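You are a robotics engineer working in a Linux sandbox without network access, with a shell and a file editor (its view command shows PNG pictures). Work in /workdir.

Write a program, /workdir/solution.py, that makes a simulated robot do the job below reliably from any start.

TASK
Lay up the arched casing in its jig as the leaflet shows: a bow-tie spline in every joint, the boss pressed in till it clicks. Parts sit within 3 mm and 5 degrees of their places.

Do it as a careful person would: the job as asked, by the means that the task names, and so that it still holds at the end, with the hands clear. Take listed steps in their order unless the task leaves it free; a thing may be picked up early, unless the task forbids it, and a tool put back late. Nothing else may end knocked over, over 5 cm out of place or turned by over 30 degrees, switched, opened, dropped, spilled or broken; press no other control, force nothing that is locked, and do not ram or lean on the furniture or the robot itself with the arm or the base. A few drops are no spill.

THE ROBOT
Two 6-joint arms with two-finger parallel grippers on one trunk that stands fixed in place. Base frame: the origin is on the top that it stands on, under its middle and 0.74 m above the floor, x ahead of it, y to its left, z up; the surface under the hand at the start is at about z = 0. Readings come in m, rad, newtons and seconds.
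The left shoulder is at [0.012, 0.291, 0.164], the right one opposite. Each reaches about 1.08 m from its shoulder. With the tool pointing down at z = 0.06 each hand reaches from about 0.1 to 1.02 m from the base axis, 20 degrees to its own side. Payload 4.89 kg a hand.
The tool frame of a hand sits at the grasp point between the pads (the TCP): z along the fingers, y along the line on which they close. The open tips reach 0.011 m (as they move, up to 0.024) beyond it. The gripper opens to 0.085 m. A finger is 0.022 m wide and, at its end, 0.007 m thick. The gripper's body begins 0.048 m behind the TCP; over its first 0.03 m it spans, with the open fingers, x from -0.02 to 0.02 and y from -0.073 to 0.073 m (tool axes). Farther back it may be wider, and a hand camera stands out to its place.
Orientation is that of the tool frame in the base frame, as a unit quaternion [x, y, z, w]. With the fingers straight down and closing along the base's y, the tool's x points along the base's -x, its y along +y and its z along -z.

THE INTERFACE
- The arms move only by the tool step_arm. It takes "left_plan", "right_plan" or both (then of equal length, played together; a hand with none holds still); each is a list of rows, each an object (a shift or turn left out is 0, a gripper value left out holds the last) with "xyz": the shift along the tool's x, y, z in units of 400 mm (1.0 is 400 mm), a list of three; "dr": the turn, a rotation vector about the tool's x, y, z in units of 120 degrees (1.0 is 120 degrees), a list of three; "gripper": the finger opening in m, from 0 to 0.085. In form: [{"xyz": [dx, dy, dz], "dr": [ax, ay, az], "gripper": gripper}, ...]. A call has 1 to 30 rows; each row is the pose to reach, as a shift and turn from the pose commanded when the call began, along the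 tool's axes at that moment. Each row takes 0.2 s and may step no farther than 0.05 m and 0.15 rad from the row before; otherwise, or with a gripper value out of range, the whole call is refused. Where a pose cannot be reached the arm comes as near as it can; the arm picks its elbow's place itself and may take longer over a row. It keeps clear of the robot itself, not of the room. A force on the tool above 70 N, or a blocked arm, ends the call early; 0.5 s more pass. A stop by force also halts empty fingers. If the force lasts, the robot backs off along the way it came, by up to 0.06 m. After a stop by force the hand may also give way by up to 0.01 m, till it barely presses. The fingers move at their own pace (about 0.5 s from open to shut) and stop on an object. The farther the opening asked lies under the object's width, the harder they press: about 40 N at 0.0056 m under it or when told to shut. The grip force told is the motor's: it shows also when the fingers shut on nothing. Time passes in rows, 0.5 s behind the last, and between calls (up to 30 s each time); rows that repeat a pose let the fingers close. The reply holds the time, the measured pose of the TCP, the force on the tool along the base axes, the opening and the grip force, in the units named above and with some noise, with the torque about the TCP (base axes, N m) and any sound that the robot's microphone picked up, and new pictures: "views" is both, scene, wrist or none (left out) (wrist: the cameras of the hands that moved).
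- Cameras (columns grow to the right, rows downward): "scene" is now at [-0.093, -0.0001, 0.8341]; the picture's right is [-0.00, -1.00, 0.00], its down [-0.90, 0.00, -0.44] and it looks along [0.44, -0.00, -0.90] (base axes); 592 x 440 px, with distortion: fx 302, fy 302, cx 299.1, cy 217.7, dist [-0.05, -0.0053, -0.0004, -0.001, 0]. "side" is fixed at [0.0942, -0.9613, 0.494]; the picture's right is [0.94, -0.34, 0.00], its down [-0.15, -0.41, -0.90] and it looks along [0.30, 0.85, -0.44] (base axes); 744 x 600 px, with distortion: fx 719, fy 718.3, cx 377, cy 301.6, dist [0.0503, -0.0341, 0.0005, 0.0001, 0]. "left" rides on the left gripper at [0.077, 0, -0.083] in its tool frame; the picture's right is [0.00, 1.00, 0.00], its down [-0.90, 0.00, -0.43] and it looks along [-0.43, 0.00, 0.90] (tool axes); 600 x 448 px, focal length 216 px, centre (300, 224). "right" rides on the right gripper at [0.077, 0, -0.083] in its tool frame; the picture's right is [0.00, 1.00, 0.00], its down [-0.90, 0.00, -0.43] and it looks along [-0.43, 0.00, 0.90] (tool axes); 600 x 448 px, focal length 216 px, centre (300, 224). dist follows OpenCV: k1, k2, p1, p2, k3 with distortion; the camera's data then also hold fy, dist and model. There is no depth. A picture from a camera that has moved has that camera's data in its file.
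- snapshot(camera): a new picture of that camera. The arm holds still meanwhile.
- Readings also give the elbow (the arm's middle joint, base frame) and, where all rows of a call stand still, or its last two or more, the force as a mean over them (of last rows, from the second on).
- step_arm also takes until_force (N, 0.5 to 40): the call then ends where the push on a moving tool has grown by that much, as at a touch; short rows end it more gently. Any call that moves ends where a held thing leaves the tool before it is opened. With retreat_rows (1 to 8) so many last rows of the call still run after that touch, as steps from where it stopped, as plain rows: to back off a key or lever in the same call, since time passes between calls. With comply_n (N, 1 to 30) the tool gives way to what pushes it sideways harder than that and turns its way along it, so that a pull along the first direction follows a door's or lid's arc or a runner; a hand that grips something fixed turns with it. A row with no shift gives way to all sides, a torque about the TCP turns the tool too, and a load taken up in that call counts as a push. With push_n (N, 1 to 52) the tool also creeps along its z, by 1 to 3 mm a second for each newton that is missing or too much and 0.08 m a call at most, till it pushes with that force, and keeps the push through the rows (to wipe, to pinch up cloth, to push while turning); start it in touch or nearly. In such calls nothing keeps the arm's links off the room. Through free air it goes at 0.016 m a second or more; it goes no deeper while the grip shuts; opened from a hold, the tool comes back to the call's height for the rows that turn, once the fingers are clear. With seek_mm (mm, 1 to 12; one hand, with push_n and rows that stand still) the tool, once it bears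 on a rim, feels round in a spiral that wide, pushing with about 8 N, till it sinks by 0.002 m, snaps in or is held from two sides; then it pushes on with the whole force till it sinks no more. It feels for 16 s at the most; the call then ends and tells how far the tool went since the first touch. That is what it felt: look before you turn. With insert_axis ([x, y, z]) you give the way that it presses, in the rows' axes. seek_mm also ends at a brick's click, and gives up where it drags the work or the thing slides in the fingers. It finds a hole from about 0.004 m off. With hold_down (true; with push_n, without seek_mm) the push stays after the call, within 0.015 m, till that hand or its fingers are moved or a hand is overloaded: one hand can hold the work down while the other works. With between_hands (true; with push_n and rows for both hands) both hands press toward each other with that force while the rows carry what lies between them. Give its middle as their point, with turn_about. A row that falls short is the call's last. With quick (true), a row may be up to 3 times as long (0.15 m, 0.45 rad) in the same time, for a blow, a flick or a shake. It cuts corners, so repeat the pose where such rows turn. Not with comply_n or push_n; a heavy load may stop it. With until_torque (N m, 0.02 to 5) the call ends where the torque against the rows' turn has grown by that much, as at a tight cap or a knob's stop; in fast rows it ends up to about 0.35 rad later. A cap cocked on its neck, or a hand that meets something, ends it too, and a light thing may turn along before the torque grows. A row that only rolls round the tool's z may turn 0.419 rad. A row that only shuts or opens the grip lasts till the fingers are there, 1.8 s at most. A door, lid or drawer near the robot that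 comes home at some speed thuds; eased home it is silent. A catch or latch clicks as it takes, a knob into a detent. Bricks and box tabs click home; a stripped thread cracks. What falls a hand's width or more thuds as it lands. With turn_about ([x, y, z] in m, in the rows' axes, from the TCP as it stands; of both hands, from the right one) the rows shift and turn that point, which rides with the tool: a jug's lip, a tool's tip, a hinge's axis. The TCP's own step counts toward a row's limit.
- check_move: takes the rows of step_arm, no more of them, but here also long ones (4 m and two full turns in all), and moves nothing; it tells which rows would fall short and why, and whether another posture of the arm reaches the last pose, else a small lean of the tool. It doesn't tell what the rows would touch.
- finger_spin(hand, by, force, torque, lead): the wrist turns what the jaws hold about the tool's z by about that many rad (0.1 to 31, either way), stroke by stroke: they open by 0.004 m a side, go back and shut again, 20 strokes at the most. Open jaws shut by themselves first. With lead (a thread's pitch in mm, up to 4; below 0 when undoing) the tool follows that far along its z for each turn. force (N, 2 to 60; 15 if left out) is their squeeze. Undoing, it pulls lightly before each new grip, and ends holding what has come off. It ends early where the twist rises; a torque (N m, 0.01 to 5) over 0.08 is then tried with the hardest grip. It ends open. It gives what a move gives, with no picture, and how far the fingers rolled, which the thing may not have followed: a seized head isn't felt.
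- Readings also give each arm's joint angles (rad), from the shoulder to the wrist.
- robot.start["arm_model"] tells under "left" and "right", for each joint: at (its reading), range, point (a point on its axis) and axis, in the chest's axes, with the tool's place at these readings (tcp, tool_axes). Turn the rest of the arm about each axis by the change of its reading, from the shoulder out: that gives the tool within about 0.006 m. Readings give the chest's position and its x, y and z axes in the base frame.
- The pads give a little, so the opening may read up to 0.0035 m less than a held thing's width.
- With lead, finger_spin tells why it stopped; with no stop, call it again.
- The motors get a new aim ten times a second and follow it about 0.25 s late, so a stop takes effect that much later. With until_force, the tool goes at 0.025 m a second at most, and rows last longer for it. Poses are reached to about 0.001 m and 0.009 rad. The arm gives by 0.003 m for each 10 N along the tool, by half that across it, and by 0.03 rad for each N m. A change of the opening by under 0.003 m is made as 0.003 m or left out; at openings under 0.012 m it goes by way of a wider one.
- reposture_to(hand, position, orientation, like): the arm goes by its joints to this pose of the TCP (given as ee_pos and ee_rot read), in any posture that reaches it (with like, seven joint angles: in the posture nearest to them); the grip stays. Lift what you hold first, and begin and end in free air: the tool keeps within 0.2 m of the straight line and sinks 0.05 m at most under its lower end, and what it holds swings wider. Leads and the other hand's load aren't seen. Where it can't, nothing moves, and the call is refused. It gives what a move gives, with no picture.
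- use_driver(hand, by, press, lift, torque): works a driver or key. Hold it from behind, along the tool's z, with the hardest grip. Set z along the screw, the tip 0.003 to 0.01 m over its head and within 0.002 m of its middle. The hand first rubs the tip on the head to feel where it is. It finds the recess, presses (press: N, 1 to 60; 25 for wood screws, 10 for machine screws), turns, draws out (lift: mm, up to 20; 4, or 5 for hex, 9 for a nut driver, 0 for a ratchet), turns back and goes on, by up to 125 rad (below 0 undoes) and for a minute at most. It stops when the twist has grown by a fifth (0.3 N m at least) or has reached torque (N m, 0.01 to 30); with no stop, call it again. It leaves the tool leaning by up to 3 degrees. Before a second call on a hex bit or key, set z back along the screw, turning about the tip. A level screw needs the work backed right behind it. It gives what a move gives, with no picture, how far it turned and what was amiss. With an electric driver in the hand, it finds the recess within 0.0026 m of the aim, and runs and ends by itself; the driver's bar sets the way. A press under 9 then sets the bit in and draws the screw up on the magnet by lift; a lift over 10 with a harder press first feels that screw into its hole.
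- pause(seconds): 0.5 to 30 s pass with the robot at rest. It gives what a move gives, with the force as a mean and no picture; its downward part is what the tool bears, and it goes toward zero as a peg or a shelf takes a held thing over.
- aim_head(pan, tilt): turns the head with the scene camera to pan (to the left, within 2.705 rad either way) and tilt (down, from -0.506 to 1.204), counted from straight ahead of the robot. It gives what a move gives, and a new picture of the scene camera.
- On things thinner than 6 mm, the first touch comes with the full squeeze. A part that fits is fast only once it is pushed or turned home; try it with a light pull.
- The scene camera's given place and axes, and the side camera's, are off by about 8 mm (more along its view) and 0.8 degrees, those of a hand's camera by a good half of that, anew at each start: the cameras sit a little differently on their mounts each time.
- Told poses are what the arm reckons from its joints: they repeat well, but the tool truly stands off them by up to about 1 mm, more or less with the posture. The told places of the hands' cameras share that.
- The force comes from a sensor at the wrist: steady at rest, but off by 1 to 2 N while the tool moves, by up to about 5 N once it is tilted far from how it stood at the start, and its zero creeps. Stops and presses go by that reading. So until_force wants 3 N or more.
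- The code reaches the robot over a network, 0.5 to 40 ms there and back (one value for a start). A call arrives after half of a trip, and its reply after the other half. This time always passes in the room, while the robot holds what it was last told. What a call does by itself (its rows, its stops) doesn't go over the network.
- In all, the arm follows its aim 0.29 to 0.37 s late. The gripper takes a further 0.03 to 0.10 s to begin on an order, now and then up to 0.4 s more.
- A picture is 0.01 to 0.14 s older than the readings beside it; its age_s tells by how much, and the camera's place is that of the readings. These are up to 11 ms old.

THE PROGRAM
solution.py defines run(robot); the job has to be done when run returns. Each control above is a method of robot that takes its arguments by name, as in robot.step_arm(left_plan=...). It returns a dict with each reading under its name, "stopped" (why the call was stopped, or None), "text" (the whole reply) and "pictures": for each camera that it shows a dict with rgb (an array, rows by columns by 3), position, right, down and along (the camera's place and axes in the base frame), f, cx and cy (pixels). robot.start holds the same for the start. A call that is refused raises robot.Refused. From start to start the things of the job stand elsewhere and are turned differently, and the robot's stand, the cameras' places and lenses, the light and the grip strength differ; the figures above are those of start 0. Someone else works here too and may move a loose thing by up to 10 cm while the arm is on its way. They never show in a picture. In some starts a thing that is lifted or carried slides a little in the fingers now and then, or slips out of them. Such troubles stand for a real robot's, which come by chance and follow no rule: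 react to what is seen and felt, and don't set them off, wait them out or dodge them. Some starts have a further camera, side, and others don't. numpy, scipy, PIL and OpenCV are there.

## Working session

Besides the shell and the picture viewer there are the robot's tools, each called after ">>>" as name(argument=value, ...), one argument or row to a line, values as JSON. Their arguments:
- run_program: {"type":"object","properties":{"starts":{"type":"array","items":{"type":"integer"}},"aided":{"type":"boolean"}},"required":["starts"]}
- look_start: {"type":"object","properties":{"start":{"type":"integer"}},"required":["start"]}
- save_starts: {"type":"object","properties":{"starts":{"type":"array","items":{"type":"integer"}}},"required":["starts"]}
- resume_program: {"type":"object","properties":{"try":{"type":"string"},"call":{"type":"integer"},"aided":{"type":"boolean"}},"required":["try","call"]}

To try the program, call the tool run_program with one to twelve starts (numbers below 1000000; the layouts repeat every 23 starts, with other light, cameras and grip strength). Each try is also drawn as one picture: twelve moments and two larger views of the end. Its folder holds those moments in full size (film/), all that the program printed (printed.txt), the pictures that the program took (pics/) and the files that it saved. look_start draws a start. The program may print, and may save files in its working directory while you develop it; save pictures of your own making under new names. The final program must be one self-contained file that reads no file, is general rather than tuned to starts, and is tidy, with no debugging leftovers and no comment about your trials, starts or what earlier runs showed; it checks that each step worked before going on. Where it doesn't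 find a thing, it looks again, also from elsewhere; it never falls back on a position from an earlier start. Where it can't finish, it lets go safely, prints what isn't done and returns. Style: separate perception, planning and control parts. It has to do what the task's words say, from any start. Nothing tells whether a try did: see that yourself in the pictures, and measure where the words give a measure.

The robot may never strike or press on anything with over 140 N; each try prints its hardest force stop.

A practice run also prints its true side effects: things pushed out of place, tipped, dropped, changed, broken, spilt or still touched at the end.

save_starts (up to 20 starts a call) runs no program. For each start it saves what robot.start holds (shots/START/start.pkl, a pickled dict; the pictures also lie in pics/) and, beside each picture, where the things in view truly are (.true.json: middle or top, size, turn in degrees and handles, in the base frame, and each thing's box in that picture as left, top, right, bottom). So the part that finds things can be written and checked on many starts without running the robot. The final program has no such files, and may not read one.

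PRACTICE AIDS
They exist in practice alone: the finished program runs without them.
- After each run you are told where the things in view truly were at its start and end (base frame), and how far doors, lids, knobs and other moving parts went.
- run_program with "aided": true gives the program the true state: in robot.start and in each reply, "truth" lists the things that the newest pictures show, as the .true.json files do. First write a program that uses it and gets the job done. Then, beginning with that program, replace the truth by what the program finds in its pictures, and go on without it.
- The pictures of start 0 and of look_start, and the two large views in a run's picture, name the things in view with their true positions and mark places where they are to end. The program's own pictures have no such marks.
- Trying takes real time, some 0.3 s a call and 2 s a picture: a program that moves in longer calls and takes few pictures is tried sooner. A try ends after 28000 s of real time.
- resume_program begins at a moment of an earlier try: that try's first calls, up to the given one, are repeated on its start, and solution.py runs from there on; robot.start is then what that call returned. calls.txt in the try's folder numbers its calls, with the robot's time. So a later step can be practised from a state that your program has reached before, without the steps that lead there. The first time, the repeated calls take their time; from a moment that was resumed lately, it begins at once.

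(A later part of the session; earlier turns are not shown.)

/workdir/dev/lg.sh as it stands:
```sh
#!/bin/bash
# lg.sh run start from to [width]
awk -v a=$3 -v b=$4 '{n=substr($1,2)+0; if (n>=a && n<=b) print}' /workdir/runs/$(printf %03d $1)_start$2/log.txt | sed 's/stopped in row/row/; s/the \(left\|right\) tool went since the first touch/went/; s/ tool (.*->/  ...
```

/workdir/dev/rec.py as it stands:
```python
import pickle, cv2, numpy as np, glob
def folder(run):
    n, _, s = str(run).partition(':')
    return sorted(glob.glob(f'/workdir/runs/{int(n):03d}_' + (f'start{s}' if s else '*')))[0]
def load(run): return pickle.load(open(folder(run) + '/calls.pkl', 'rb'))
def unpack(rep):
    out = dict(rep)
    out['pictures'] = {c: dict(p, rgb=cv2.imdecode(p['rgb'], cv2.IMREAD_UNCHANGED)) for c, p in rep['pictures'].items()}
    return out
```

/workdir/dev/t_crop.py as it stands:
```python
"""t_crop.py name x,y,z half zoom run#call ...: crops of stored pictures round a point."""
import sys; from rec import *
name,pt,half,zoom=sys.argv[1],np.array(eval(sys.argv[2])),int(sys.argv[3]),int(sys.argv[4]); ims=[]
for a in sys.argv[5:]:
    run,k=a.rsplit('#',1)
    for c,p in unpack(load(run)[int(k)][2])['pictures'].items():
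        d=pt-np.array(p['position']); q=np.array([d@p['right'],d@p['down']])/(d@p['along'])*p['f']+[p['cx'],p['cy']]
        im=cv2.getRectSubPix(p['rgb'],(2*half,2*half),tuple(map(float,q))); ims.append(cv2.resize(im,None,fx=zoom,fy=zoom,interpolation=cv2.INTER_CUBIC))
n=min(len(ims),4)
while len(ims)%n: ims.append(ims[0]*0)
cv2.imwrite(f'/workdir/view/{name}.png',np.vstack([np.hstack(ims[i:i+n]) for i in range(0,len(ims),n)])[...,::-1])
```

>>> run_program(
  starts=[91,92,93,94,95,96,97,98,99,100,101,102],
)

```text
start 91: the program ran to its end; ended at 677 s after 392 calls; force stops 0; side effects: none; picture: runs/023_start91/film.png
truly, at the start (base frame, m): tapered keystone middle [0.501, -0.176, 0.015], turned 61.0 degrees; reeded impost block middle [0.029, -0.299, 0.011], turned 60.0 degrees; reeded impost block middle [0.303, -0.373, 0.011], turned 105.0 degrees; curved casing segment middle [0.224, 0.417, 0.011], turned -89.0 degrees; curved casing segment middle [0.1, 0.606, 0.011], turned -160.0 degrees; curved casing segment middle [0.499, 0.399, 0.011], turned -16.0 degrees; curved casing segment middle [0.461, 0.553, 0.011], turned -91.0 degrees; bow-tie spline middle [-0.008, -0.164, 0.012], turned -34.0 degrees; bow-tie spline middle [0.077, 0.083, 0.012], turned -47.0 degrees; bow-tie spline middle [0.227, -0.165, 0.012], turned -72.0 degrees; bow-tie spline middle [0.099, -0.244, 0.012], turned -18.0 degrees; bow-tie spline middle [0.275, -0.285, 0.012], turned 121.0 degrees; bow-tie spline middle [0.295, -0.205, 0.012], turned 30.0 degrees; round walnut boss middle [0.407, -0.295, 0.01], turned -169.0 degrees; leaflet middle [0.58, 0.124, 0.133], turned -88.0 degrees
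truly, at the end (base frame, m): tapered keystone middle [0.372, 0.12, 0.033], turned -90.0 degrees; reeded impost block middle [0.181, 0.274, 0.029], turned -90.0 degrees; reeded impost block middle [0.182, -0.034, 0.029], turned -90.0 degrees; curved casing segment middle [0.257, 0.261, 0.029], turned -20.0 degrees; curved casing segment middle [0.337, 0.194, 0.029], turned -61.0 degrees; curved casing segment middle [0.337, 0.047, 0.029], turned -119.0 degrees; curved casing segment middle [0.258, -0.021, 0.029], turned -160.0 degrees; bow-tie spline middle [0.206, 0.275, 0.042], turned -90.0 degrees; bow-tie spline middle [0.358, 0.144, 0.042], turned 10.0 degrees; bow-tie spline middle [0.206, -0.034, 0.042], turned 90.0 degrees; bow-tie spline middle [0.306, 0.237, 0.042], turned -130.0 degrees; bow-tie spline middle [0.358, 0.096, 0.042], turned -9.0 degrees; bow-tie spline middle [0.306, 0.003, 0.042], turned -50.0 degrees; round walnut boss middle [0.395, 0.12, 0.05], turned 91.0 degrees
The casing is laid up, and the boss is home.
392 calls 682 s real 35 s cpu #87 the part cannot be made out in the fingers; #277 there is no room for the fingers

start 92: the program ran to its end; ended at 680 s after 420 calls; force stops 0; side effects: none; picture: runs/023_start92/film.png
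truly, at the start (base frame, m): tapered keystone middle [0.394, -0.335, 0.015], turned -139.0 degrees; reeded impost block middle [0.351, -0.441, 0.011], turned 156.0 degrees; reeded impost block middle [0.162, -0.324, 0.011], turned 111.0 degrees; curved casing segment middle [0.345, 0.271, 0.011], turned 92.0 degrees; curved casing segment middle [0.471, 0.465, 0.011], turned -11.0 degrees; curved casing segment middle [0.471, 0.294, 0.011], turned 173.0 degrees; curved casing segment middle [0.192, 0.336, 0.011], turned -93.0 degrees; bow-tie spline middle [0.143, -0.251, 0.012], turned 169.0 degrees; bow-tie spline middle [0.272, -0.307, 0.012], turned -74.0 degrees; bow-tie spline middle [0.476, -0.314, 0.012], turned -161.0 degrees; bow-tie spline middle [0.212, -0.44, 0.012], turned -169.0 degrees; bow-tie spline middle [0.45, -0.45, 0.012], turned 144.0 degrees; bow-tie spline middle [0.522, -0.493, 0.012], turned 175.0 degrees; round walnut boss middle [0.404, -0.53, 0.01], turned 137.0 degrees; leaflet middle [0.632, -0.045, 0.133], turned -89.0 degrees
truly, at the end (base frame, m): tapered keystone middle [0.422, -0.03, 0.033], turned -90.0 degrees; reeded impost block middle [0.232, -0.184, 0.029], turned -90.0 degrees; reeded impost block middle [0.231, 0.124, 0.029], turned -90.0 degrees; curved casing segment middle [0.308, -0.171, 0.029], turned -160.0 degrees; curved casing segment middle [0.307, 0.111, 0.029], turned -20.0 degrees; curved casing segment middle [0.387, -0.103, 0.029], turned -119.0 degrees; curved casing segment middle [0.387, 0.044, 0.029], turned -61.0 degrees; bow-tie spline middle [0.255, 0.124, 0.042], turned 90.0 degrees; bow-tie spline middle [0.356, 0.087, 0.042], turned -130.0 degrees; bow-tie spline middle [0.257, -0.184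, 0.042], turned 90.0 degrees; bow-tie spline middle [0.408, -0.005, 0.042], turned -171.0 degrees; bow-tie spline middle [0.356, -0.147, 0.042], turned -50.0 degrees; bow-tie spline middle [0.409, -0.054, 0.042], turned 171.0 degrees; round walnut boss middle [0.445, -0.03, 0.05], turned 69.0 degrees
The casing is laid up, and the boss is home.
420 calls 720 s real 45 s cpu #46 slip; #239 the part does not sit in its slot

start 93: the program ran to its end; ended at 628 s after 374 calls; force stops 0; side effects: none; picture: runs/023_start93/film.png
truly, at the start (base frame, m): tapered keystone middle [0.004, -0.264, 0.015], turned -56.0 degrees; reeded impost block middle [0.376, -0.469, 0.011], turned 126.0 degrees; reeded impost block middle [0.507, -0.454, 0.011], turned -120.0 degrees; curved casing segment middle [0.12, 0.055, 0.011], turned -83.0 degrees; curved casing segment middle [0.194, 0.305, 0.011], turned 106.0 degrees; curved casing segment middle [0.245, 0.167, 0.011], turned 5.0 degrees; curved casing segment middle [0.39, 0.262, 0.011], turned -58.0 degrees; bow-tie spline middle [0.209, -0.456, 0.012], turned -164.0 degrees; bow-tie spline middle [0.264, -0.426, 0.012], turned -174.0 degrees; bow-tie spline middle [0.268, -0.595, 0.012], turned 85.0 degrees; bow-tie spline middle [0.12, -0.109, 0.012], turned -160.0 degrees; bow-tie spline middle [0.485, -0.552, 0.012], turned 26.0 degrees; bow-tie spline middle [0.529, -0.379, 0.012], turned -29.0 degrees; round walnut boss middle [0.191, -0.551, 0.01], turned -152.0 degrees; leaflet middle [0.628, -0.114, 0.133], turned -92.0 degrees; glued panel middle [0.4, -0.98, 0.07], turned 0.0 degrees
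truly, at the end (base frame, m): tapered keystone middle [0.422, -0.129, 0.033], turned -90.0 degrees; reeded impost block middle [0.232, -0.284, 0.029], turned -90.0 degrees; reeded impost block middle [0.231, 0.024, 0.029], turned -90.0 degrees; curved casing segment middle [0.387, -0.056, 0.029], turned -61.0 degrees; curved casing segment middle [0.307, 0.011, 0.029], turned -20.0 degrees; curved casing segment middle [0.307, -0.271, 0.029], turned -160.0 degrees; curved casing segment middle [0.387, -0.204, 0.029], turned -120.0 degrees; bow-tie spline middle [0.408, -0.105, 0.042], turned -171.0 degrees; bow-tie spline middle [0.356, -0.012, 0.042], turned -130.0 degrees; bow-tie spline middle [0.255, 0.024, 0.042], turned 90.0 degrees; bow-tie spline middle [0.256, -0.284, 0.042], turned 90.0 degrees; bow-tie spline middle [0.408, -0.154, 0.042], turned -9.0 degrees; bow-tie spline middle [0.355, -0.248, 0.042], turned 130.0 degrees; round walnut boss middle [0.445, -0.129, 0.05], turned 112.0 degrees
The casing is laid up, and the boss is home.
374 calls 634 s real 31 s cpu

start 94: the program ran to its end; ended at 566 s after 332 calls; force stops 0; side effects: none; picture: runs/023_start94/film.png
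truly, at the start (base frame, m): tapered keystone middle [0.37, -0.366, 0.015], turned 174.0 degrees; reeded impost block middle [0.235, -0.229, 0.011], turned -164.0 degrees; reeded impost block middle [0.502, -0.221, 0.011], turned 51.0 degrees; curved casing segment middle [0.095, 0.203, 0.011], turned 56.0 degrees; curved casing segment middle [0.192, 0.45, 0.011], turned -86.0 degrees; curved casing segment middle [0.385, 0.375, 0.011], turned -3.0 degrees; curved casing segment middle [0.416, 0.568, 0.011], turned 72.0 degrees; bow-tie spline middle [0.223, -0.47, 0.012], turned -54.0 degrees; bow-tie spline middle [0.391, -0.196, 0.012], turned 79.0 degrees; bow-tie spline middle [0.151, -0.284, 0.012], turned -23.0 degrees; bow-tie spline middle [0.394, -0.287, 0.012], turned -38.0 degrees; bow-tie spline middle [0.114, -0.104, 0.012], turned -1.0 degrees; bow-tie spline middle [0.587, -0.28, 0.012], turned 99.0 degrees; round walnut boss middle [0.163, -0.02, 0.01], turned 32.0 degrees; leaflet middle [0.61, 0.09, 0.133], turned -89.0 degrees
truly, at the end (base frame, m): tapered keystone middle [0.422, 0.071, 0.033], turned -90.0 degrees; reeded impost block middle [0.436, -0.4, 0.011], turned 167.0 degrees; reeded impost block middle [0.236, -0.083, 0.032], turned -84.0 degrees; curved casing segment middle [0.095, 0.203, 0.011], turned 56.0 degrees; curved casing segment middle [0.192, 0.45, 0.011], turned -86.0 degrees; curved casing segment middle [0.385, 0.375, 0.011], turned -3.0 degrees; curved casing segment middle [0.416, 0.568, 0.011], turned 72.0 degrees; bow-tie spline middle [0.223, -0.47, 0.012], turned -54.0 degrees; bow-tie spline middle [0.391, -0.196, 0.012], turned 79.0 degrees; bow-tie spline middle [0.151, -0.284, 0.012], turned -23.0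 degrees; bow-tie spline middle [0.394, -0.287, 0.012], turned -38.0 degrees; bow-tie spline middle [0.114, -0.104, 0.012], turned -1.0 degrees; bow-tie spline middle [0.587, -0.28, 0.012], turned 99.0 degrees; round walnut boss middle [0.163, -0.02, 0.01], turned 32.0 degrees
Stopped: at the right impost, a part is not where it was.
Not done: right impost, left impost, lower right segment, upper right segment, lower left segment, upper left segment, bottom right spline, middle right spline, top right spline, bottom left spline, middle left spline, top left spline, boss.
332 calls 601 s real 108 s cpu #65 slip; #102 a part is not where it was

start 95: the program ran to its end; ended at 554 s after 346 calls; force stops 0; side effects: none; picture: runs/023_start95/film.png
truly, at the start (base frame, m): tapered keystone middle [0.223, -0.397, 0.015], turned -180.0 degrees; reeded impost block middle [0.41, -0.287, 0.011], turned -70.0 degrees; reeded impost block middle [0.55, -0.247, 0.011], turned 107.0 degrees; curved casing segment middle [0.256, 0.36, 0.011], turned -5.0 degrees; curved casing segment middle [0.207, 0.486, 0.011], turned 71.0 degrees; curved casing segment middle [0.392, 0.355, 0.011], turned -90.0 degrees; curved casing segment middle [0.539, 0.481, 0.011], turned 133.0 degrees; bow-tie spline middle [0.15, 0.052, 0.012], turned -173.0 degrees; bow-tie spline middle [0.072, -0.125, 0.012], turned 138.0 degrees; bow-tie spline middle [0.144, -0.202, 0.012], turned 61.0 degrees; bow-tie spline middle [0.22, -0.327, 0.012], turned 93.0 degrees; bow-tie spline middle [0.445, -0.41, 0.012], turned -29.0 degrees; bow-tie spline middle [0.349, -0.188, 0.012], turned 27.0 degrees; round walnut boss middle [0.31, -0.271, 0.01], turned -114.0 degrees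; leaflet middle [0.632, 0.121, 0.133], turned -89.0 degrees
truly, at the end (base frame, m): tapered keystone middle [0.422, 0.07, 0.033], turned -90.0 degrees; reeded impost block middle [0.232, 0.224, 0.029], turned -90.0 degrees; reeded impost block middle [0.232, -0.084, 0.029], turned -90.0 degrees; curved casing segment middle [0.308, 0.211, 0.029], turned -20.0 degrees; curved casing segment middle [0.387, 0.143, 0.029], turned -61.0 degrees; curved casing segment middle [0.308, -0.071, 0.029], turned -160.0 degrees; curved casing segment middle [0.387, -0.004, 0.029], turned -119.0 degrees; bow-tie spline middle [0.256, -0.084, 0.042], turned 90.0 degrees; bow-tie spline middle [0.257, 0.224, 0.042], turned 90.0 degrees; bow-tie spline middle [0.408, 0.046, 0.042], turned -9.0 degrees; bow-tie spline middle [0.357, 0.187, 0.042], turned 50.0 degrees; bow-tie spline middle [0.409, 0.094, 0.042], turned 9.0 degrees; bow-tie spline middle [0.356, -0.047, 0.042], turned -49.0 degrees; round walnut boss middle [0.445, 0.07, 0.05], turned 135.0 degrees
The casing is laid up, and the boss is home.
346 calls 564 s real 32 s cpu

start 96: the program ran to its end; ended at 667 s after 398 calls; force stops 0; side effects: none; picture: runs/023_start96/film.png
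truly, at the start (base frame, m): tapered keystone middle [0.391, -0.399, 0.015], turned 71.0 degrees; reeded impost block middle [0.523, -0.464, 0.011], turned -107.0 degrees; reeded impost block middle [0.487, -0.573, 0.011], turned 97.0 degrees; curved casing segment middle [0.361, 0.146, 0.011], turned 0.0 degrees; curved casing segment middle [0.202, 0.214, 0.011], turned -38.0 degrees; curved casing segment middle [0.585, 0.146, 0.011], turned -6.0 degrees; curved casing segment middle [0.441, 0.321, 0.011], turned 33.0 degrees; bow-tie spline middle [0.284, -0.406, 0.012], turned 40.0 degrees; bow-tie spline middle [0.264, -0.543, 0.012], turned -49.0 degrees; bow-tie spline middle [0.424, -0.521, 0.012], turned -34.0 degrees; bow-tie spline middle [0.135, -0.528, 0.012], turned -26.0 degrees; bow-tie spline middle [0.065, -0.257, 0.012], turned -147.0 degrees; bow-tie spline middle [0.286, -0.608, 0.012], turned 22.0 degrees; round walnut boss middle [0.155, -0.271, 0.01], turned 108.0 degrees; glued panel middle [0.4, -0.98, 0.07], turned 0.0 degrees; leaflet middle [0.608, -0.171, 0.133], turned -92.0 degrees
truly, at the end (base frame, m): tapered keystone middle [0.422, -0.13, 0.033], turned -90.0 degrees; reeded impost block middle [0.232, -0.284, 0.029], turned -90.0 degrees; reeded impost block middle [0.232, 0.024, 0.029], turned -90.0 degrees; curved casing segment middle [0.308, -0.271, 0.029], turned -159.0 degrees; curved casing segment middle [0.387, -0.203, 0.029], turned -119.0 degrees; curved casing segment middle [0.387, -0.056, 0.029], turned -61.0 degrees; curved casing segment middle [0.307, 0.011, 0.029], turned -20.0 degrees; bow-tie spline middle [0.408, -0.154, 0.042], turned -9.0 degrees; bow-tie spline middle [0.256, 0.024, 0.042],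 turned -89.0 degrees; bow-tie spline middle [0.256, -0.284, 0.042], turned 90.0 degrees; bow-tie spline middle [0.408, -0.105, 0.042], turned -171.0 degrees; bow-tie spline middle [0.356, -0.013, 0.042], turned -130.0 degrees; bow-tie spline middle [0.357, -0.247, 0.042], turned -49.0 degrees; round walnut boss middle [0.445, -0.13, 0.05], turned 13.0 degrees
The casing is laid up, and the boss is home.
398 calls 676 s real 40 s cpu #63 slip; #104 a part is not where it was; #148 slip

start 97: the program ran to its end; ended at 701 s after 420 calls; force stops 0; side effects: none; picture: runs/023_start97/film.png
truly, at the start (base frame, m): tapered keystone middle [0.474, -0.372, 0.015], turned 31.0 degrees; reeded impost block middle [0.12, -0.287, 0.011], turned -153.0 degrees; reeded impost block middle [0.211, -0.477, 0.011], turned -1.0 degrees; curved casing segment middle [0.333, 0.236, 0.011], turned -56.0 degrees; curved casing segment middle [0.19, 0.384, 0.011], turned -86.0 degrees; curved casing segment middle [0.56, 0.283, 0.011], turned 22.0 degrees; curved casing segment middle [0.393, 0.46, 0.011], turned -172.0 degrees; bow-tie spline middle [0.317, -0.27, 0.012], turned -50.0 degrees; bow-tie spline middle [0.216, -0.563, 0.012], turned 159.0 degrees; bow-tie spline middle [0.254, -0.282, 0.012], turned -17.0 degrees; bow-tie spline middle [0.357, -0.373, 0.012], turned 170.0 degrees; bow-tie spline middle [0.101, -0.13, 0.012], turned -144.0 degrees; bow-tie spline middle [0.486, -0.276, 0.012], turned 79.0 degrees; round walnut boss middle [0.442, -0.579, 0.01], turned -66.0 degrees; leaflet middle [0.62, -0.026, 0.133], turned -89.0 degrees; glued panel middle [0.4, -0.88, 0.07], turned 0.0 degrees
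truly, at the end (base frame, m): tapered keystone middle [0.422, -0.029, 0.033], turned -90.0 degrees; reeded impost block middle [0.232, -0.184, 0.029], turned -90.0 degrees; reeded impost block middle [0.231, 0.124, 0.029], turned -90.0 degrees; curved casing segment middle [0.308, -0.171, 0.029], turned -159.0 degrees; curved casing segment middle [0.387, 0.044, 0.029], turned -61.0 degrees; curved casing segment middle [0.307, 0.111, 0.029], turned -20.0 degrees; curved casing segment middle [0.387, -0.103, 0.029], turned -119.0 degrees; bow-tie spline middle [0.255, 0.124, 0.042], turned -90.0 degrees; bow-tie spline middle [0.408, -0.005, 0.042], turned 9.0 degrees; bow-tie spline middle [0.356, 0.087, 0.042], turned -130.0 degrees; bow-tie spline middle [0.408, -0.054, 0.042], turned -9.0 degrees; bow-tie spline middle [0.356, -0.147, 0.042], turned 130.0 degrees; bow-tie spline middle [0.256, -0.184, 0.042], turned -90.0 degrees; round walnut boss middle [0.445, -0.029, 0.05], turned -156.0 degrees
The casing is laid up, and the boss is home.
420 calls 702 s real 40 s cpu #60 slip; #139 slip; #188 the hand cannot get there; #191 the hand cannot get there

start 98: the program ran to its end; ended at 705 s after 404 calls; force stops 0; side effects: none; picture: runs/023_start98/film.png
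truly, at the start (base frame, m): tapered keystone middle [0.411, -0.235, 0.015], turned -65.0 degrees; reeded impost block middle [0.409, -0.339, 0.011], turned -80.0 degrees; reeded impost block middle [0.604, -0.297, 0.011], turned 97.0 degrees; curved casing segment middle [0.102, 0.247, 0.011], turned -5.0 degrees; curved casing segment middle [0.211, 0.376, 0.011], turned 63.0 degrees; curved casing segment middle [0.473, 0.347, 0.011], turned 1.0 degrees; curved casing segment middle [0.349, 0.447, 0.011], turned 164.0 degrees; bow-tie spline middle [0.105, 0.009, 0.012], turned 162.0 degrees; bow-tie spline middle [0.184, -0.318, 0.012], turned -95.0 degrees; bow-tie spline middle [0.157, -0.152, 0.012], turned 144.0 degrees; bow-tie spline middle [0.374, -0.474, 0.012], turned -168.0 degrees; bow-tie spline middle [0.27, -0.159, 0.012], turned -1.0 degrees; bow-tie spline middle [0.325, -0.429, 0.012], turned 12.0 degrees; round walnut boss middle [0.536, -0.29, 0.01], turned 153.0 degrees; leaflet middle [0.621, 0.015, 0.133], turned -93.0 degrees
truly, at the end (base frame, m): tapered keystone middle [0.422, 0.07, 0.033], turned -90.0 degrees; reeded impost block middle [0.232, -0.084, 0.029], turned -90.0 degrees; reeded impost block middle [0.231, 0.224, 0.029], turned -90.0 degrees; curved casing segment middle [0.387, -0.003, 0.029], turned -119.0 degrees; curved casing segment middle [0.387, 0.143, 0.029], turned -60.0 degrees; curved casing segment middle [0.308, -0.071, 0.029], turned -160.0 degrees; curved casing segment middle [0.307, 0.211, 0.029], turned -20.0 degrees; bow-tie spline middle [0.408, 0.094, 0.042], turned -171.0 degrees; bow-tie spline middle [0.355, 0.187, 0.042], turned -130.0 degrees; bow-tie spline middle [0.408, 0.046, 0.042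], turned -9.0 degrees; bow-tie spline middle [0.356, -0.048, 0.042], turned 131.0 degrees; bow-tie spline middle [0.256, 0.224, 0.042], turned 90.0 degrees; bow-tie spline middle [0.256, -0.084, 0.042], turned -90.0 degrees; round walnut boss middle [0.445, 0.07, 0.05], turned 46.0 degrees
The casing is laid up, and the boss is home.
404 calls 689 s real 36 s cpu

start 99: the program ran to its end; ended at 669 s after 400 calls; force stops 0; side effects: none; picture: runs/023_start99/film.png
truly, at the start (base frame, m): tapered keystone middle [0.548, -0.241, 0.015], turned -94.0 degrees; reeded impost block middle [0.209, -0.204, 0.011], turned 96.0 degrees; reeded impost block middle [0.254, -0.367, 0.011], turned 88.0 degrees; curved casing segment middle [0.094, 0.238, 0.011], turned 4.0 degrees; curved casing segment middle [0.269, 0.375, 0.011], turned -2.0 degrees; curved casing segment middle [0.531, 0.381, 0.011], turned 168.0 degrees; curved casing segment middle [0.453, 0.509, 0.011], turned -31.0 degrees; bow-tie spline middle [0.106, 0.065, 0.012], turned 133.0 degrees; bow-tie spline middle [0.392, -0.485, 0.012], turned 163.0 degrees; bow-tie spline middle [0.034, -0.282, 0.012], turned 117.0 degrees; bow-tie spline middle [0.088, -0.081, 0.012], turned -35.0 degrees; bow-tie spline middle [0.275, -0.262, 0.012], turned 53.0 degrees; bow-tie spline middle [0.457, -0.293, 0.012], turned -86.0 degrees; round walnut boss middle [0.283, -0.46, 0.01], turned -165.0 degrees; leaflet middle [0.612, 0.094, 0.133], turned -88.0 degrees
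truly, at the end (base frame, m): tapered keystone middle [0.422, 0.07, 0.033], turned -90.0 degrees; reeded impost block middle [0.232, -0.084, 0.029], turned -90.0 degrees; reeded impost block middle [0.232, 0.224, 0.029], turned -90.0 degrees; curved casing segment middle [0.308, 0.21, 0.029], turned -20.0 degrees; curved casing segment middle [0.387, -0.004, 0.029], turned -119.0 degrees; curved casing segment middle [0.387, 0.143, 0.029], turned -61.0 degrees; curved casing segment middle [0.308, -0.071, 0.029], turned -160.0 degrees; bow-tie spline middle [0.257, 0.223, 0.042], turned 90.0 degrees; bow-tie spline middle [0.356, 0.187, 0.042], turned 50.0 degrees; bow-tie spline middle [0.409, 0.094, 0.042], turned 9.0 degrees; bow-tie spline middle [0.256, -0.085, 0.042], turned 90.0 degrees; bow-tie spline middle [0.356, -0.047, 0.042], turned -50.0 degrees; bow-tie spline middle [0.408, 0.046, 0.042], turned 170.0 degrees; round walnut boss middle [0.445, 0.07, 0.05], turned 91.0 degrees
The casing is laid up, and the boss is home.
400 calls 696 s real 35 s cpu #97 a part is not where it was

start 100: the program ran to its end; ended at 696 s after 421 calls; force stops 0; side effects: none; picture: runs/023_start100/film.png
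truly, at the start (base frame, m): tapered keystone middle [0.365, -0.347, 0.015], turned -1.0 degrees; reeded impost block middle [0.272, -0.331, 0.011], turned -179.0 degrees; reeded impost block middle [0.473, -0.356, 0.011], turned -97.0 degrees; curved casing segment middle [0.1, 0.293, 0.011], turned 164.0 degrees; curved casing segment middle [0.422, 0.336, 0.011], turned -100.0 degrees; curved casing segment middle [0.533, 0.313, 0.011], turned 97.0 degrees; curved casing segment middle [0.415, 0.49, 0.011], turned -1.0 degrees; bow-tie spline middle [0.201, -0.417, 0.012], turned -129.0 degrees; bow-tie spline middle [0.457, -0.203, 0.012], turned 98.0 degrees; bow-tie spline middle [0.525, -0.285, 0.012], turned 115.0 degrees; bow-tie spline middle [0.129, -0.072, 0.012], turned -92.0 degrees; bow-tie spline middle [0.35, -0.491, 0.012], turned 137.0 degrees; bow-tie spline middle [0.117, -0.213, 0.012], turned 53.0 degrees; round walnut boss middle [0.414, -0.428, 0.01], turned 106.0 degrees; leaflet middle [0.604, 0.005, 0.133], turned -88.0 degrees
truly, at the end (base frame, m): tapered keystone middle [0.422, 0.021, 0.033], turned -90.0 degrees; reeded impost block middle [0.232, 0.174, 0.029], turned -90.0 degrees; reeded impost block middle [0.231, -0.134, 0.029], turned -90.0 degrees; curved casing segment middle [0.387, 0.094, 0.029], turned -61.0 degrees; curved casing segment middle [0.307, -0.121, 0.029], turned -160.0 degrees; curved casing segment middle [0.308, 0.161, 0.029], turned -20.0 degrees; curved casing segment middle [0.387, -0.054, 0.029], turned -120.0 degrees; bow-tie spline middle [0.408, 0.045, 0.042], turned -171.0 degrees; bow-tie spline middle [0.356, 0.138, 0.042], turned 49.0 degrees; bow-tie spline middle [0.356, -0.098,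 0.042], turned -49.0 degrees; bow-tie spline middle [0.256, -0.134, 0.042], turned 90.0 degrees; bow-tie spline middle [0.408, -0.004, 0.042], turned -9.0 degrees; bow-tie spline middle [0.256, 0.175, 0.042], turned 90.0 degrees; round walnut boss middle [0.445, 0.021, 0.05], turned 15.0 degrees
The casing is laid up, and the boss is home.
421 calls 741 s real 44 s cpu #77 a part is not where it was; #103 slip; #115 slip; #242 slip

start 101: the program ran to its end; ended at 623 s after 390 calls; force stops 0; side effects: none; picture: runs/023_start101/film.png
truly, at the start (base frame, m): tapered keystone middle [0.479, -0.235, 0.015], turned 75.0 degrees; reeded impost block middle [0.003, -0.26, 0.011], turned 164.0 degrees; reeded impost block middle [0.465, -0.372, 0.011], turned 69.0 degrees; curved casing segment middle [0.192, 0.373, 0.011], turned 70.0 degrees; curved casing segment middle [0.259, 0.5, 0.011], turned 173.0 degrees; curved casing segment middle [0.374, 0.333, 0.011], turned -1.0 degrees; curved casing segment middle [0.423, 0.526, 0.011], turned -99.0 degrees; bow-tie spline middle [0.151, 0.033, 0.012], turned 160.0 degrees; bow-tie spline middle [0.182, -0.208, 0.012], turned 148.0 degrees; bow-tie spline middle [0.09, -0.062, 0.012], turned -169.0 degrees; bow-tie spline middle [0.245, -0.292, 0.012], turned -118.0 degrees; bow-tie spline middle [0.103, -0.266, 0.012], turned 128.0 degrees; bow-tie spline middle [0.273, -0.22, 0.012], turned 51.0 degrees; round walnut boss middle [0.344, -0.261, 0.01], turned 95.0 degrees; leaflet middle [0.607, 0.058, 0.133], turned -89.0 degrees
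truly, at the end (base frame, m): tapered keystone middle [0.422, 0.069, 0.033], turned -90.0 degrees; reeded impost block middle [0.231, 0.224, 0.029], turned -90.0 degrees; reeded impost block middle [0.232, -0.084, 0.029], turned -90.0 degrees; curved casing segment middle [0.387, 0.143, 0.029], turned -60.0 degrees; curved casing segment middle [0.307, 0.211, 0.029], turned -20.0 degrees; curved casing segment middle [0.308, -0.071, 0.029], turned -160.0 degrees; curved casing segment middle [0.387, -0.004, 0.029], turned -119.0 degrees; bow-tie spline middle [0.256, -0.084, 0.042], turned -90.0 degrees; bow-tie spline middle [0.408, 0.045, 0.042], turned -10.0 degrees; bow-tie spline middle [0.408, 0.094, 0.042], turned 9.0 degrees; bow-tie spline middle [0.256, 0.224, 0.042], turned -90.0 degrees; bow-tie spline middle [0.356, 0.187, 0.042], turned 50.0 degrees; bow-tie spline middle [0.356, -0.048, 0.042], turned -49.0 degrees; round walnut boss middle [0.445, 0.069, 0.05], turned 4.0 degrees
The casing is laid up, and the boss is home.
390 calls 685 s real 39 s cpu #190 the fingers did not shut on the part; #301 slip

start 102: the program ran to its end; ended at 674 s after 399 calls; force stops 0; side effects: none; picture: runs/023_start102/film.png
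truly, at the start (base frame, m): tapered keystone middle [0.017, -0.151, 0.015], turned -64.0 degrees; reeded impost block middle [0.463, -0.252, 0.011], turned -24.0 degrees; reeded impost block middle [0.141, -0.289, 0.011], turned -112.0 degrees; curved casing segment middle [0.259, 0.4, 0.011], turned 15.0 degrees; curved casing segment middle [0.367, 0.571, 0.011], turned 0.0 degrees; curved casing segment middle [0.585, 0.325, 0.011], turned 171.0 degrees; curved casing segment middle [0.51, 0.43, 0.011], turned -13.0 degrees; bow-tie spline middle [0.367, -0.324, 0.012], turned -82.0 degrees; bow-tie spline middle [0.376, -0.191, 0.012], turned -61.0 degrees; bow-tie spline middle [0.229, -0.216, 0.012], turned -55.0 degrees; bow-tie spline middle [0.124, -0.117, 0.012], turned -6.0 degrees; bow-tie spline middle [0.245, -0.363, 0.012], turned -159.0 degrees; bow-tie spline middle [0.196, -0.431, 0.012], turned -156.0 degrees; round walnut boss middle [0.271, -0.425, 0.01], turned 39.0 degrees; leaflet middle [0.609, 0.037, 0.133], turned -90.0 degrees
truly, at the end (base frame, m): tapered keystone middle [0.422, 0.07, 0.033], turned -90.0 degrees; reeded impost block middle [0.231, -0.084, 0.029], turned -90.0 degrees; reeded impost block middle [0.231, 0.224, 0.029], turned -90.0 degrees; curved casing segment middle [0.308, 0.211, 0.029], turned -20.0 degrees; curved casing segment middle [0.387, -0.004, 0.029], turned -119.0 degrees; curved casing segment middle [0.387, 0.144, 0.029], turned -61.0 degrees; curved casing segment middle [0.307, -0.071, 0.029], turned -160.0 degrees; bow-tie spline middle [0.256, 0.224, 0.042], turned -90.0 degrees; bow-tie spline middle [0.255, -0.083, 0.042], turned 90.0 degrees; bow-tie spline middle [0.356, -0.048, 0.042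], turned 130.0 degrees; bow-tie spline middle [0.408, 0.046, 0.042], turned 171.0 degrees; bow-tie spline middle [0.356, 0.188, 0.042], turned -131.0 degrees; bow-tie spline middle [0.408, 0.094, 0.042], turned -171.0 degrees; round walnut boss middle [0.445, 0.069, 0.05], turned -58.0 degrees
The casing is laid up, and the boss is home.
399 calls 707 s real 34 s cpu
```

```bash
cd /workdir/dev; ./lg.sh 23 94 50 150 200
```

```text
#51 step_arm {'until_force': 10} ['row 4 (right hand): TOUCH'] [0.4224, 0.0707, 0.0437] [0.6, 0.0, 0.0] 0.0794
#52 insert True [0.1 0.4 0.2]mm [ 0.2 0.3 -0.2]deg
#55 inspect keystone [-0.2 0.2 -0.4]mm [-0.2 0.8 -0.2]deg True
#55 == right impost t=118.7
#55 SEAT impost (502.3,-220.9,-0.0 yaw51.1 tilt0.0) right w0.06 cost 0.0 lean 0 -> (232.3,-83.2,18.0 yaw-89.9 tilt0.0)
#58 look right 13 known, lacking [] strays 0
#64 step_arm {} ['row 10 (right hand): the held thing left the tool'] [0.2326, -0.0826, 0.1052] [-0.3, -0.3, 0.4] 0.0243
#64 TRAVEL FAILED
#65 SETBACK a part slipped out of the fingers
#65 FIND MISSING ['impost'] [ 0.2 -0.1 0.1]
#68 look right 12 known, lacking ['impost'] strays 0
#70 look right 12 known, lacking ['impost'] strays 0
#70 on jig impost: (236.2,-83.0,44.5 yaw95.6 tilt174.7)
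#70 SHIFT impost (235.1,-228.2,-0.0 yaw-164.6 tilt0.0) right w0.048 cost 1.5 lean 0 -> (286.9,-229.7,0.0 yaw-164.6 tilt0.0)
#73 look right 13 known, lacking [] strays 0
#77 set down at (286.9,-229.7,0.0 yaw-164.6 tilt0.0)
#81 step_arm {'until_force': 5} ['row 3 (right hand): TOUCH'] [0.287, -0.2293, 0.0249] [0.4, -0.2, 0.9] 0.048
#84 look right 13 known, lacking [] strays 0
#84 SHIFT impost (287.0,-228.8,-0.0 yaw-164.5 tilt0.0) right w0.06 cost 1.3 lean 0 -> (286.9,-259.7,0.0 yaw-164.5 tilt0.0)
#87 look right 13 known, lacking [] strays 0
#91 set down at (286.9,-259.7,0.0 yaw-164.5 tilt0.0)
#95 step_arm {'until_force': 5} ['row 3 (right hand): TOUCH'] [0.2868, -0.2596, 0.0226] [0.5, 0.2, 1.0] 0.0602
#98 look right 13 known, lacking [] strays 0
#98 SHIFT impost (286.3,-259.9,-0.0 yaw15.5 tilt0.0) right w0.06 cost 1.4 lean 0 -> (396.9,-399.7,0.0 yaw15.5 tilt0.0)
#102 look right 13 known, lacking [] strays 0
#102 SETBACK a part is not where it was
#102 SHIFT impost (287.3,-260.1,-0.0 yaw-164.6 tilt0.0) right w0.06 cost 1.1 lean 0 -> (286.9,-229.7,0.0 yaw165.4 tilt0.0)
#106 look right 13 known, lacking [] strays 0
#110 set down at (286.9,-229.7,0.0 yaw165.4 tilt0.0)
#114 step_arm {'until_force': 5} ['row 3 (right hand): TOUCH'] [0.2871, -0.2301, 0.0225] [0.2, -0.5, 1.2] 0.0602
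#117 look right 13 known, lacking [] strays 0
#117 SHIFT impost (286.6,-229.8,-0.0 yaw165.5 tilt0.0) right w0.06 cost 1.4 lean 0 -> (296.9,-259.7,0.0 yaw165.5 tilt0.0)
#120 look right 13 known, lacking [] strays 0
#124 set down at (296.9,-259.7,0.0 yaw165.5 tilt0.0)
#128 step_arm {'until_force': 5} ['row 3 (right hand): TOUCH'] [0.2969, -0.2595, 0.0225] [0.4, 0.3, -0.1] 0.0602
#131 look right 13 known, lacking [] strays 0
#131 SHIFT impost (296.4,-259.6,-0.0 yaw165.4 tilt0.0) right w0.06 cost 1.3 lean 0 -> (266.9,-229.7,0.0 yaw165.4 tilt0.0)
#134 look right 13 known, lacking [] strays 0
#138 set down at (266.9,-229.7,0.0 yaw165.4 tilt0.0)
#142 step_arm {'until_force': 5} ['row 3 (right hand): TOUCH'] [0.2675, -0.2293, 0.0216] [0.1, -0.2, 1.0] 0.0602
#145 look right 13 known, lacking [] strays 0
#145 SHIFT impost (266.7,-229.5,-0.0 yaw165.5 tilt0.0) right w0.06 cost 1.5 lean 0 -> (276.9,-259.7,0.0 yaw165.5 tilt0.0)
#148 look right 13 known, lacking [] strays 0
```

```bash
cd /workdir/dev; ./lg.sh 23 94 150 340 150 | awk '!/look right|look left/' | head -60; cat replay.py; cat pic.py
```

```text
#152 set down at (276.9,-259.7,0.0 yaw165.5 tilt0.0)
#156 step_arm {'until_force': 5} ['row 3 (right hand): TOUCH'] [0.2774, -0.2597, 0.0221] [0.4, -0.1, 1.3] 0.0602
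#159 SHIFT impost (277.1,-259.2,0.0 yaw166.0 tilt0.0) right w0.06 cost 1.4 lean 0 -> (286.9,-219.7,0.0 yaw166.0 tilt0.0)
#166 set down at (286.9,-219.7,0.0 yaw166.0 tilt0.0)
#170 step_arm {'until_force': 5} ['row 3 (right hand): TOUCH'] [0.2868, -0.2195, 0.0221] [-0.7, -0.2, 1.5] 0.0602
#173 SHIFT impost (286.3,-219.7,-0.0 yaw166.3 tilt0.0) right w0.06 cost 1.1 lean 0 -> (296.9,-249.7,0.0 yaw166.3 tilt0.0)
#180 set down at (296.9,-249.7,0.0 yaw166.3 tilt0.0)
#184 step_arm {'until_force': 5} ['row 3 (right hand): TOUCH'] [0.2972, -0.2497, 0.0218] [-0.7, -0.4, 2.6] 0.0602
#187 SHIFT impost (296.5,-249.7,-0.0 yaw166.3 tilt0.0) right w0.06 cost 1.4 lean 0 -> (396.9,-399.7,0.0 yaw166.3 tilt0.0)
#194 set down at (396.9,-399.7,0.0 yaw166.3 tilt0.0)
#198 step_arm {'until_force': 5} ['row 3 (right hand): TOUCH'] [0.3969, -0.3996, 0.0221] [0.0, -0.5, 1.0] 0.0602
#201 SHIFT impost (396.4,-399.9,-0.0 yaw166.5 tilt0.0) right w0.06 cost 0.3 lean 0 -> (406.9,-429.7,0.0 yaw166.5 tilt0.0)
#208 set down at (406.9,-429.7,0.0 yaw166.5 tilt0.0)
#212 step_arm {'until_force': 5} ['row 3 (right hand): TOUCH'] [0.4071, -0.4294, 0.0225] [-0.9, -0.1, 1.0] 0.0602
#215 SHIFT impost (406.4,-429.7,-0.0 yaw166.7 tilt0.0) right w0.06 cost 0.3 lean 0 -> (446.9,-429.7,0.0 yaw166.7 tilt0.0)
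#222 set down at (446.9,-429.7,0.0 yaw166.7 tilt0.0)
#226 step_arm {'until_force': 5} ['row 3 (right hand): TOUCH'] [0.4469, -0.4295, 0.0223] [0.0, -0.6, 1.5] 0.0602
#229 SHIFT impost (446.3,-429.3,-0.0 yaw167.0 tilt0.0) right w0.06 cost 0.3 lean 0 -> (406.9,-429.7,0.0 yaw167.0 tilt0.0)
#237 set down at (406.9,-429.7,0.0 yaw167.0 tilt0.0)
#241 step_arm {'until_force': 5} ['row 3 (right hand): TOUCH'] [0.4071, -0.4301, 0.0219] [-0.3, -0.7, 1.2] 0.0602
#244 SHIFT impost (407.2,-430.2,-0.0 yaw167.1 tilt0.0) right w0.06 cost 0.2 lean 0 -> (406.9,-399.7,0.0 yaw167.1 tilt0.0)
#251 set down at (406.9,-399.7,0.0 yaw167.1 tilt0.0)
#255 step_arm {'until_force': 5} ['row 3 (right hand): TOUCH'] [0.4072, -0.4, 0.0218] [-0.2, -0.7, 2.1] 0.0602
#258 SHIFT impost (407.6,-400.2,-0.0 yaw167.5 tilt0.0) right w0.06 cost 0.3 lean 0 -> (446.9,-399.7,0.0 yaw167.5 tilt0.0)
#266 set down at (446.9,-399.7,0.0 yaw167.5 tilt0.0)
#270 step_arm {'until_force': 5} ['row 3 (right hand): TOUCH'] [0.4473, -0.3996, 0.0224] [-0.6, -0.2, 1.6] 0.0602
#273 SHIFT impost (446.6,-399.9,0.0 yaw167.5 tilt0.0) right w0.06 cost 0.3 lean 0 -> (436.9,-429.7,0.0 yaw167.5 tilt0.0)
#280 set down at (436.9,-429.7,0.0 yaw167.5 tilt0.0)
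#284 step_arm {'until_force': 5} ['row 3 (right hand): TOUCH'] [0.4372, -0.43, 0.0215] [-0.2, -1.1, 2.1] 0.0602
#287 SHIFT impost (436.7,-429.7,-0.0 yaw167.5 tilt0.0) right w0.06 cost 0.3 lean 0 -> (396.9,-429.7,0.0 yaw167.5 tilt0.0)
#294 set down at (396.9,-429.7,0.0 yaw167.5 tilt0.0)
#298 step_arm {'until_force': 5} ['row 3 (right hand): TOUCH'] [0.3966, -0.4296, 0.0218] [0.1, -0.2, 1.2] 0.0602
#301 SHIFT impost (396.4,-429.8,-0.0 yaw167.3 tilt0.0) right w0.06 cost 0.3 lean 0 -> (436.9,-429.7,0.0 yaw167.3 tilt0.0)
#309 set down at (436.9,-429.7,0.0 yaw167.3 tilt0.0)
#313 step_arm {'until_force': 5} ['row 3 (right hand): TOUCH'] [0.4368, -0.4302, 0.0221] [0.1, -0.8, 1.8] 0.0602
#316 SHIFT impost (437.1,-429.8,0.0 yaw167.4 tilt0.0) right w0.06 cost 0.2 lean 0 -> (436.9,-399.7,0.0 yaw167.4 tilt0.0)
#323 set down at (436.9,-399.7,0.0 yaw167.4 tilt0.0)
#327 step_arm {'until_force': 5} ['row 3 (right hand): TOUCH'] [0.4369, -0.3999, 0.0219] [0.6, -0.6, 1.5] 0.0602
"""Replay a recorded run through the code that made it (or the current one), collecting perception inputs."""
import sys, copy, types, glob, pickle
sys.path.insert(0, '/workdir/dev')
from rec import *
class End(BaseException): pass
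class Fake:
    class Refused(Exception): pass
    def __init__(s, log, upto=None): s.log, s.k, s.start, s.upto = log, 0, unpack(log[0][2]), upto or len(log) - 1
    def __getattr__(s, name):
        def call(**kw):
            s.k += 1
            if s.k > s.upto or s.log[s.k][0] != name: print('replay ends at', s.k); raise End
            return unpack(s.log[s.k][2])
        return call
def module(run, current=False, dev=False):
    d = folder(run)
    src = open('/workdir/dev/sol.py' if current else d + '/solution.py').read()
    whole = '_ARRANGE = [(' in src
    if not whole: src = src.split('# ---------------------------------------------------------------- development')[0]
    if dev and not whole: src += open('/workdir/src/90_dev.py').read()
    m = types.ModuleType('sol'); sys.modules['sol'] = m
    exec(compile(src, '/workdir/dev/sol.py' if current else d + '/solution.py', 'exec'), m.__dict__)
    if dev or whole: m._ECHO[0] = True
    if whole and not dev: m._say = lambda *a: None
    return m
def play(m, run, upto=None):
    f = Fake(load(run), upto); m.FAKE = f
    try: m.run(f)
    except End: pass
if __name__ == '__main__':
    play(module(sys.argv[1], 'cur' in sys.argv, True), sys.argv[1], int(sys.argv[2]) if sys.argv[2:] and sys.argv[2].isdigit() else None)
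import sys; from rec import *
ims=[]
for a in sys.argv[1:]:
    run,k=a.rsplit('#',1); log=load(run)
    for c,p in unpack(log[int(k)][2])['pictures'].items(): ims.append(cv2.resize(p['rgb'][:,:,::-1],(600,448)))
ims+=[np.zeros_like(ims[0])]*(len(ims)%2 if len(ims)>1 else 0)
cv2.imwrite('/workdir/view/a.png', ims[0] if len(ims)==1 else np.vstack([np.hstack(ims[k:k+2]) for k in range(0,len(ims),2)]))
```

```bash
cd /workdir/dev; python - <<'E'
from rec import *
L=load('23:94'); print([k for k in range(55,76) if L[k][2]['pictures']])
E
python t_crop.py a 0.236,-0.083,0.035 110 3 '23:94#68' '23:94#70'
```

```text
[55, 58, 68, 70, 73]
```

View /workdir/view/a.png

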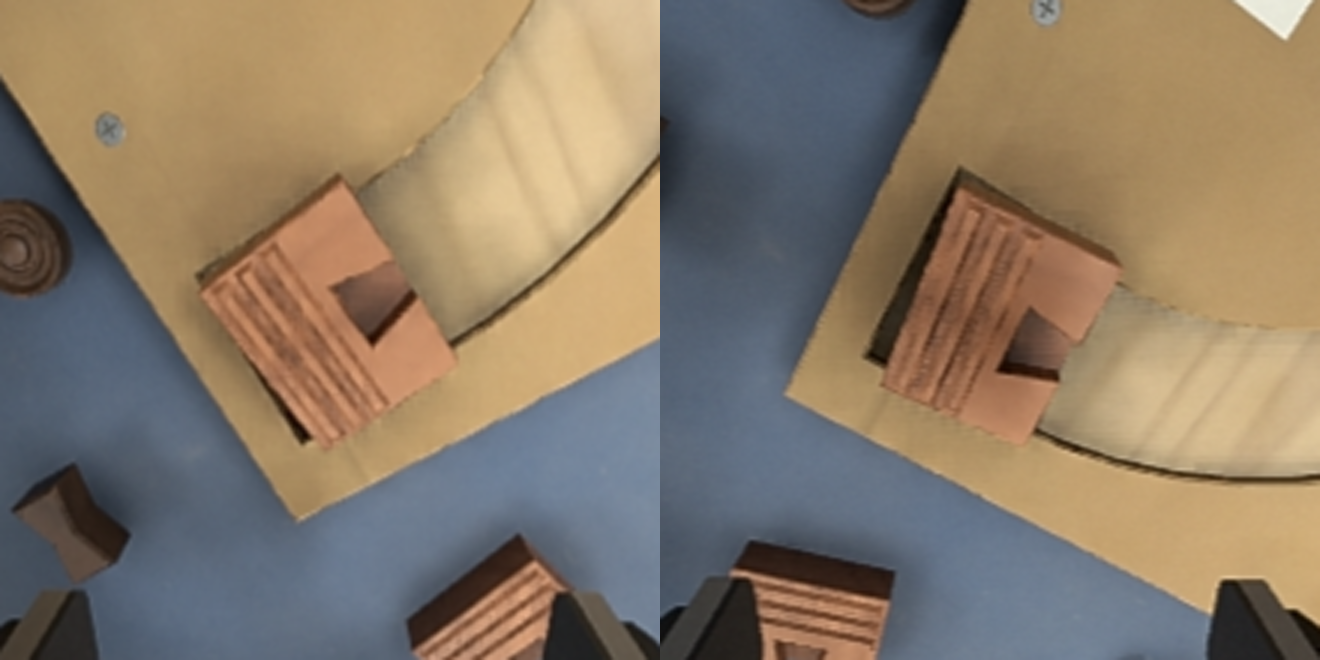

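```bash
cd /workdir/dev; ls -t *.py *.pkl *.sh 2>/dev/null | head -50; grep -l "find_on_jig" *.py; grep -c "on jig" ../runs/*/log.txt | grep -v ":0"
```

```text
sol.py
t_near.py
t_cock2.py
t_cock.py
t_track.py
t_lean2.py
t_cal4.py
t_cal3.py
t_cal2.py
t_crop.py
t_rank4.py
t_rank2.py
t_cands.py
t_odd.py
t_rank3.py
t_recall.py
t_rank.py
e3.py
grab.py
replay.py
t_see.py
t_upset4.py
t_edge.py
truth.py
t_wedge.py
t_upset3.py
t_upset2.py
t_upset.py
t_stray2.py
t_stray.py
t_scene.py
t_ref2.py
t_ref.py
t_plan.py
t_parts.py
t_onjig3.py
t_onjig2.py
t_onjig.py
t_margin.py
t_lean.py
t_hold2.py
t_hold.py
t_fitmodel.py
t_fitedges.py
t_calib.py
t_boss.py
t_bias.py
t2.py
stick.py
slides.py
sol.py
t_onjig.py
t_onjig2.py
t_onjig3.py
../runs/012_start12/log.txt:4
../runs/012_start14/log.txt:2
../runs/012_start16/log.txt:1
../runs/012_start19/log.txt:7
../runs/013_start0/log.txt:4
../runs/013_start12/log.txt:5
../runs/013_start16/log.txt:9
../runs/013_start20/log.txt:5
../runs/013_start3/log.txt:4
../runs/013_start7/log.txt:8
../runs/014_start37/log.txt:1
../runs/014_start45/log.txt:1
../runs/015_start16/log.txt:8
../runs/015_start26/log.txt:2
../runs/015_start30/log.txt:1
../runs/015_start31/log.txt:74
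../runs/015_start33/log.txt:9
../runs/015_start7/log.txt:1
../runs/016_start50/log.txt:12
../runs/016_start54/log.txt:1
../runs/016_start59/log.txt:90
../runs/016_start61/log.txt:1
../runs/017_start0/log.txt:19
../runs/017_start3/log.txt:32
../runs/017_start5/log.txt:12
../runs/017_start8/log.txt:11
../runs/020_start34/log.txt:1
../runs/020_start35/log.txt:10
../runs/020_start38/log.txt:3
../runs/020_start39/log.txt:9
../runs/020_start41/log.txt:4
../runs/020_start43/log.txt:9
../runs/020_start46/log.txt:55
../runs/023_start92/log.txt:1
../runs/023_start94/log.txt:1
```

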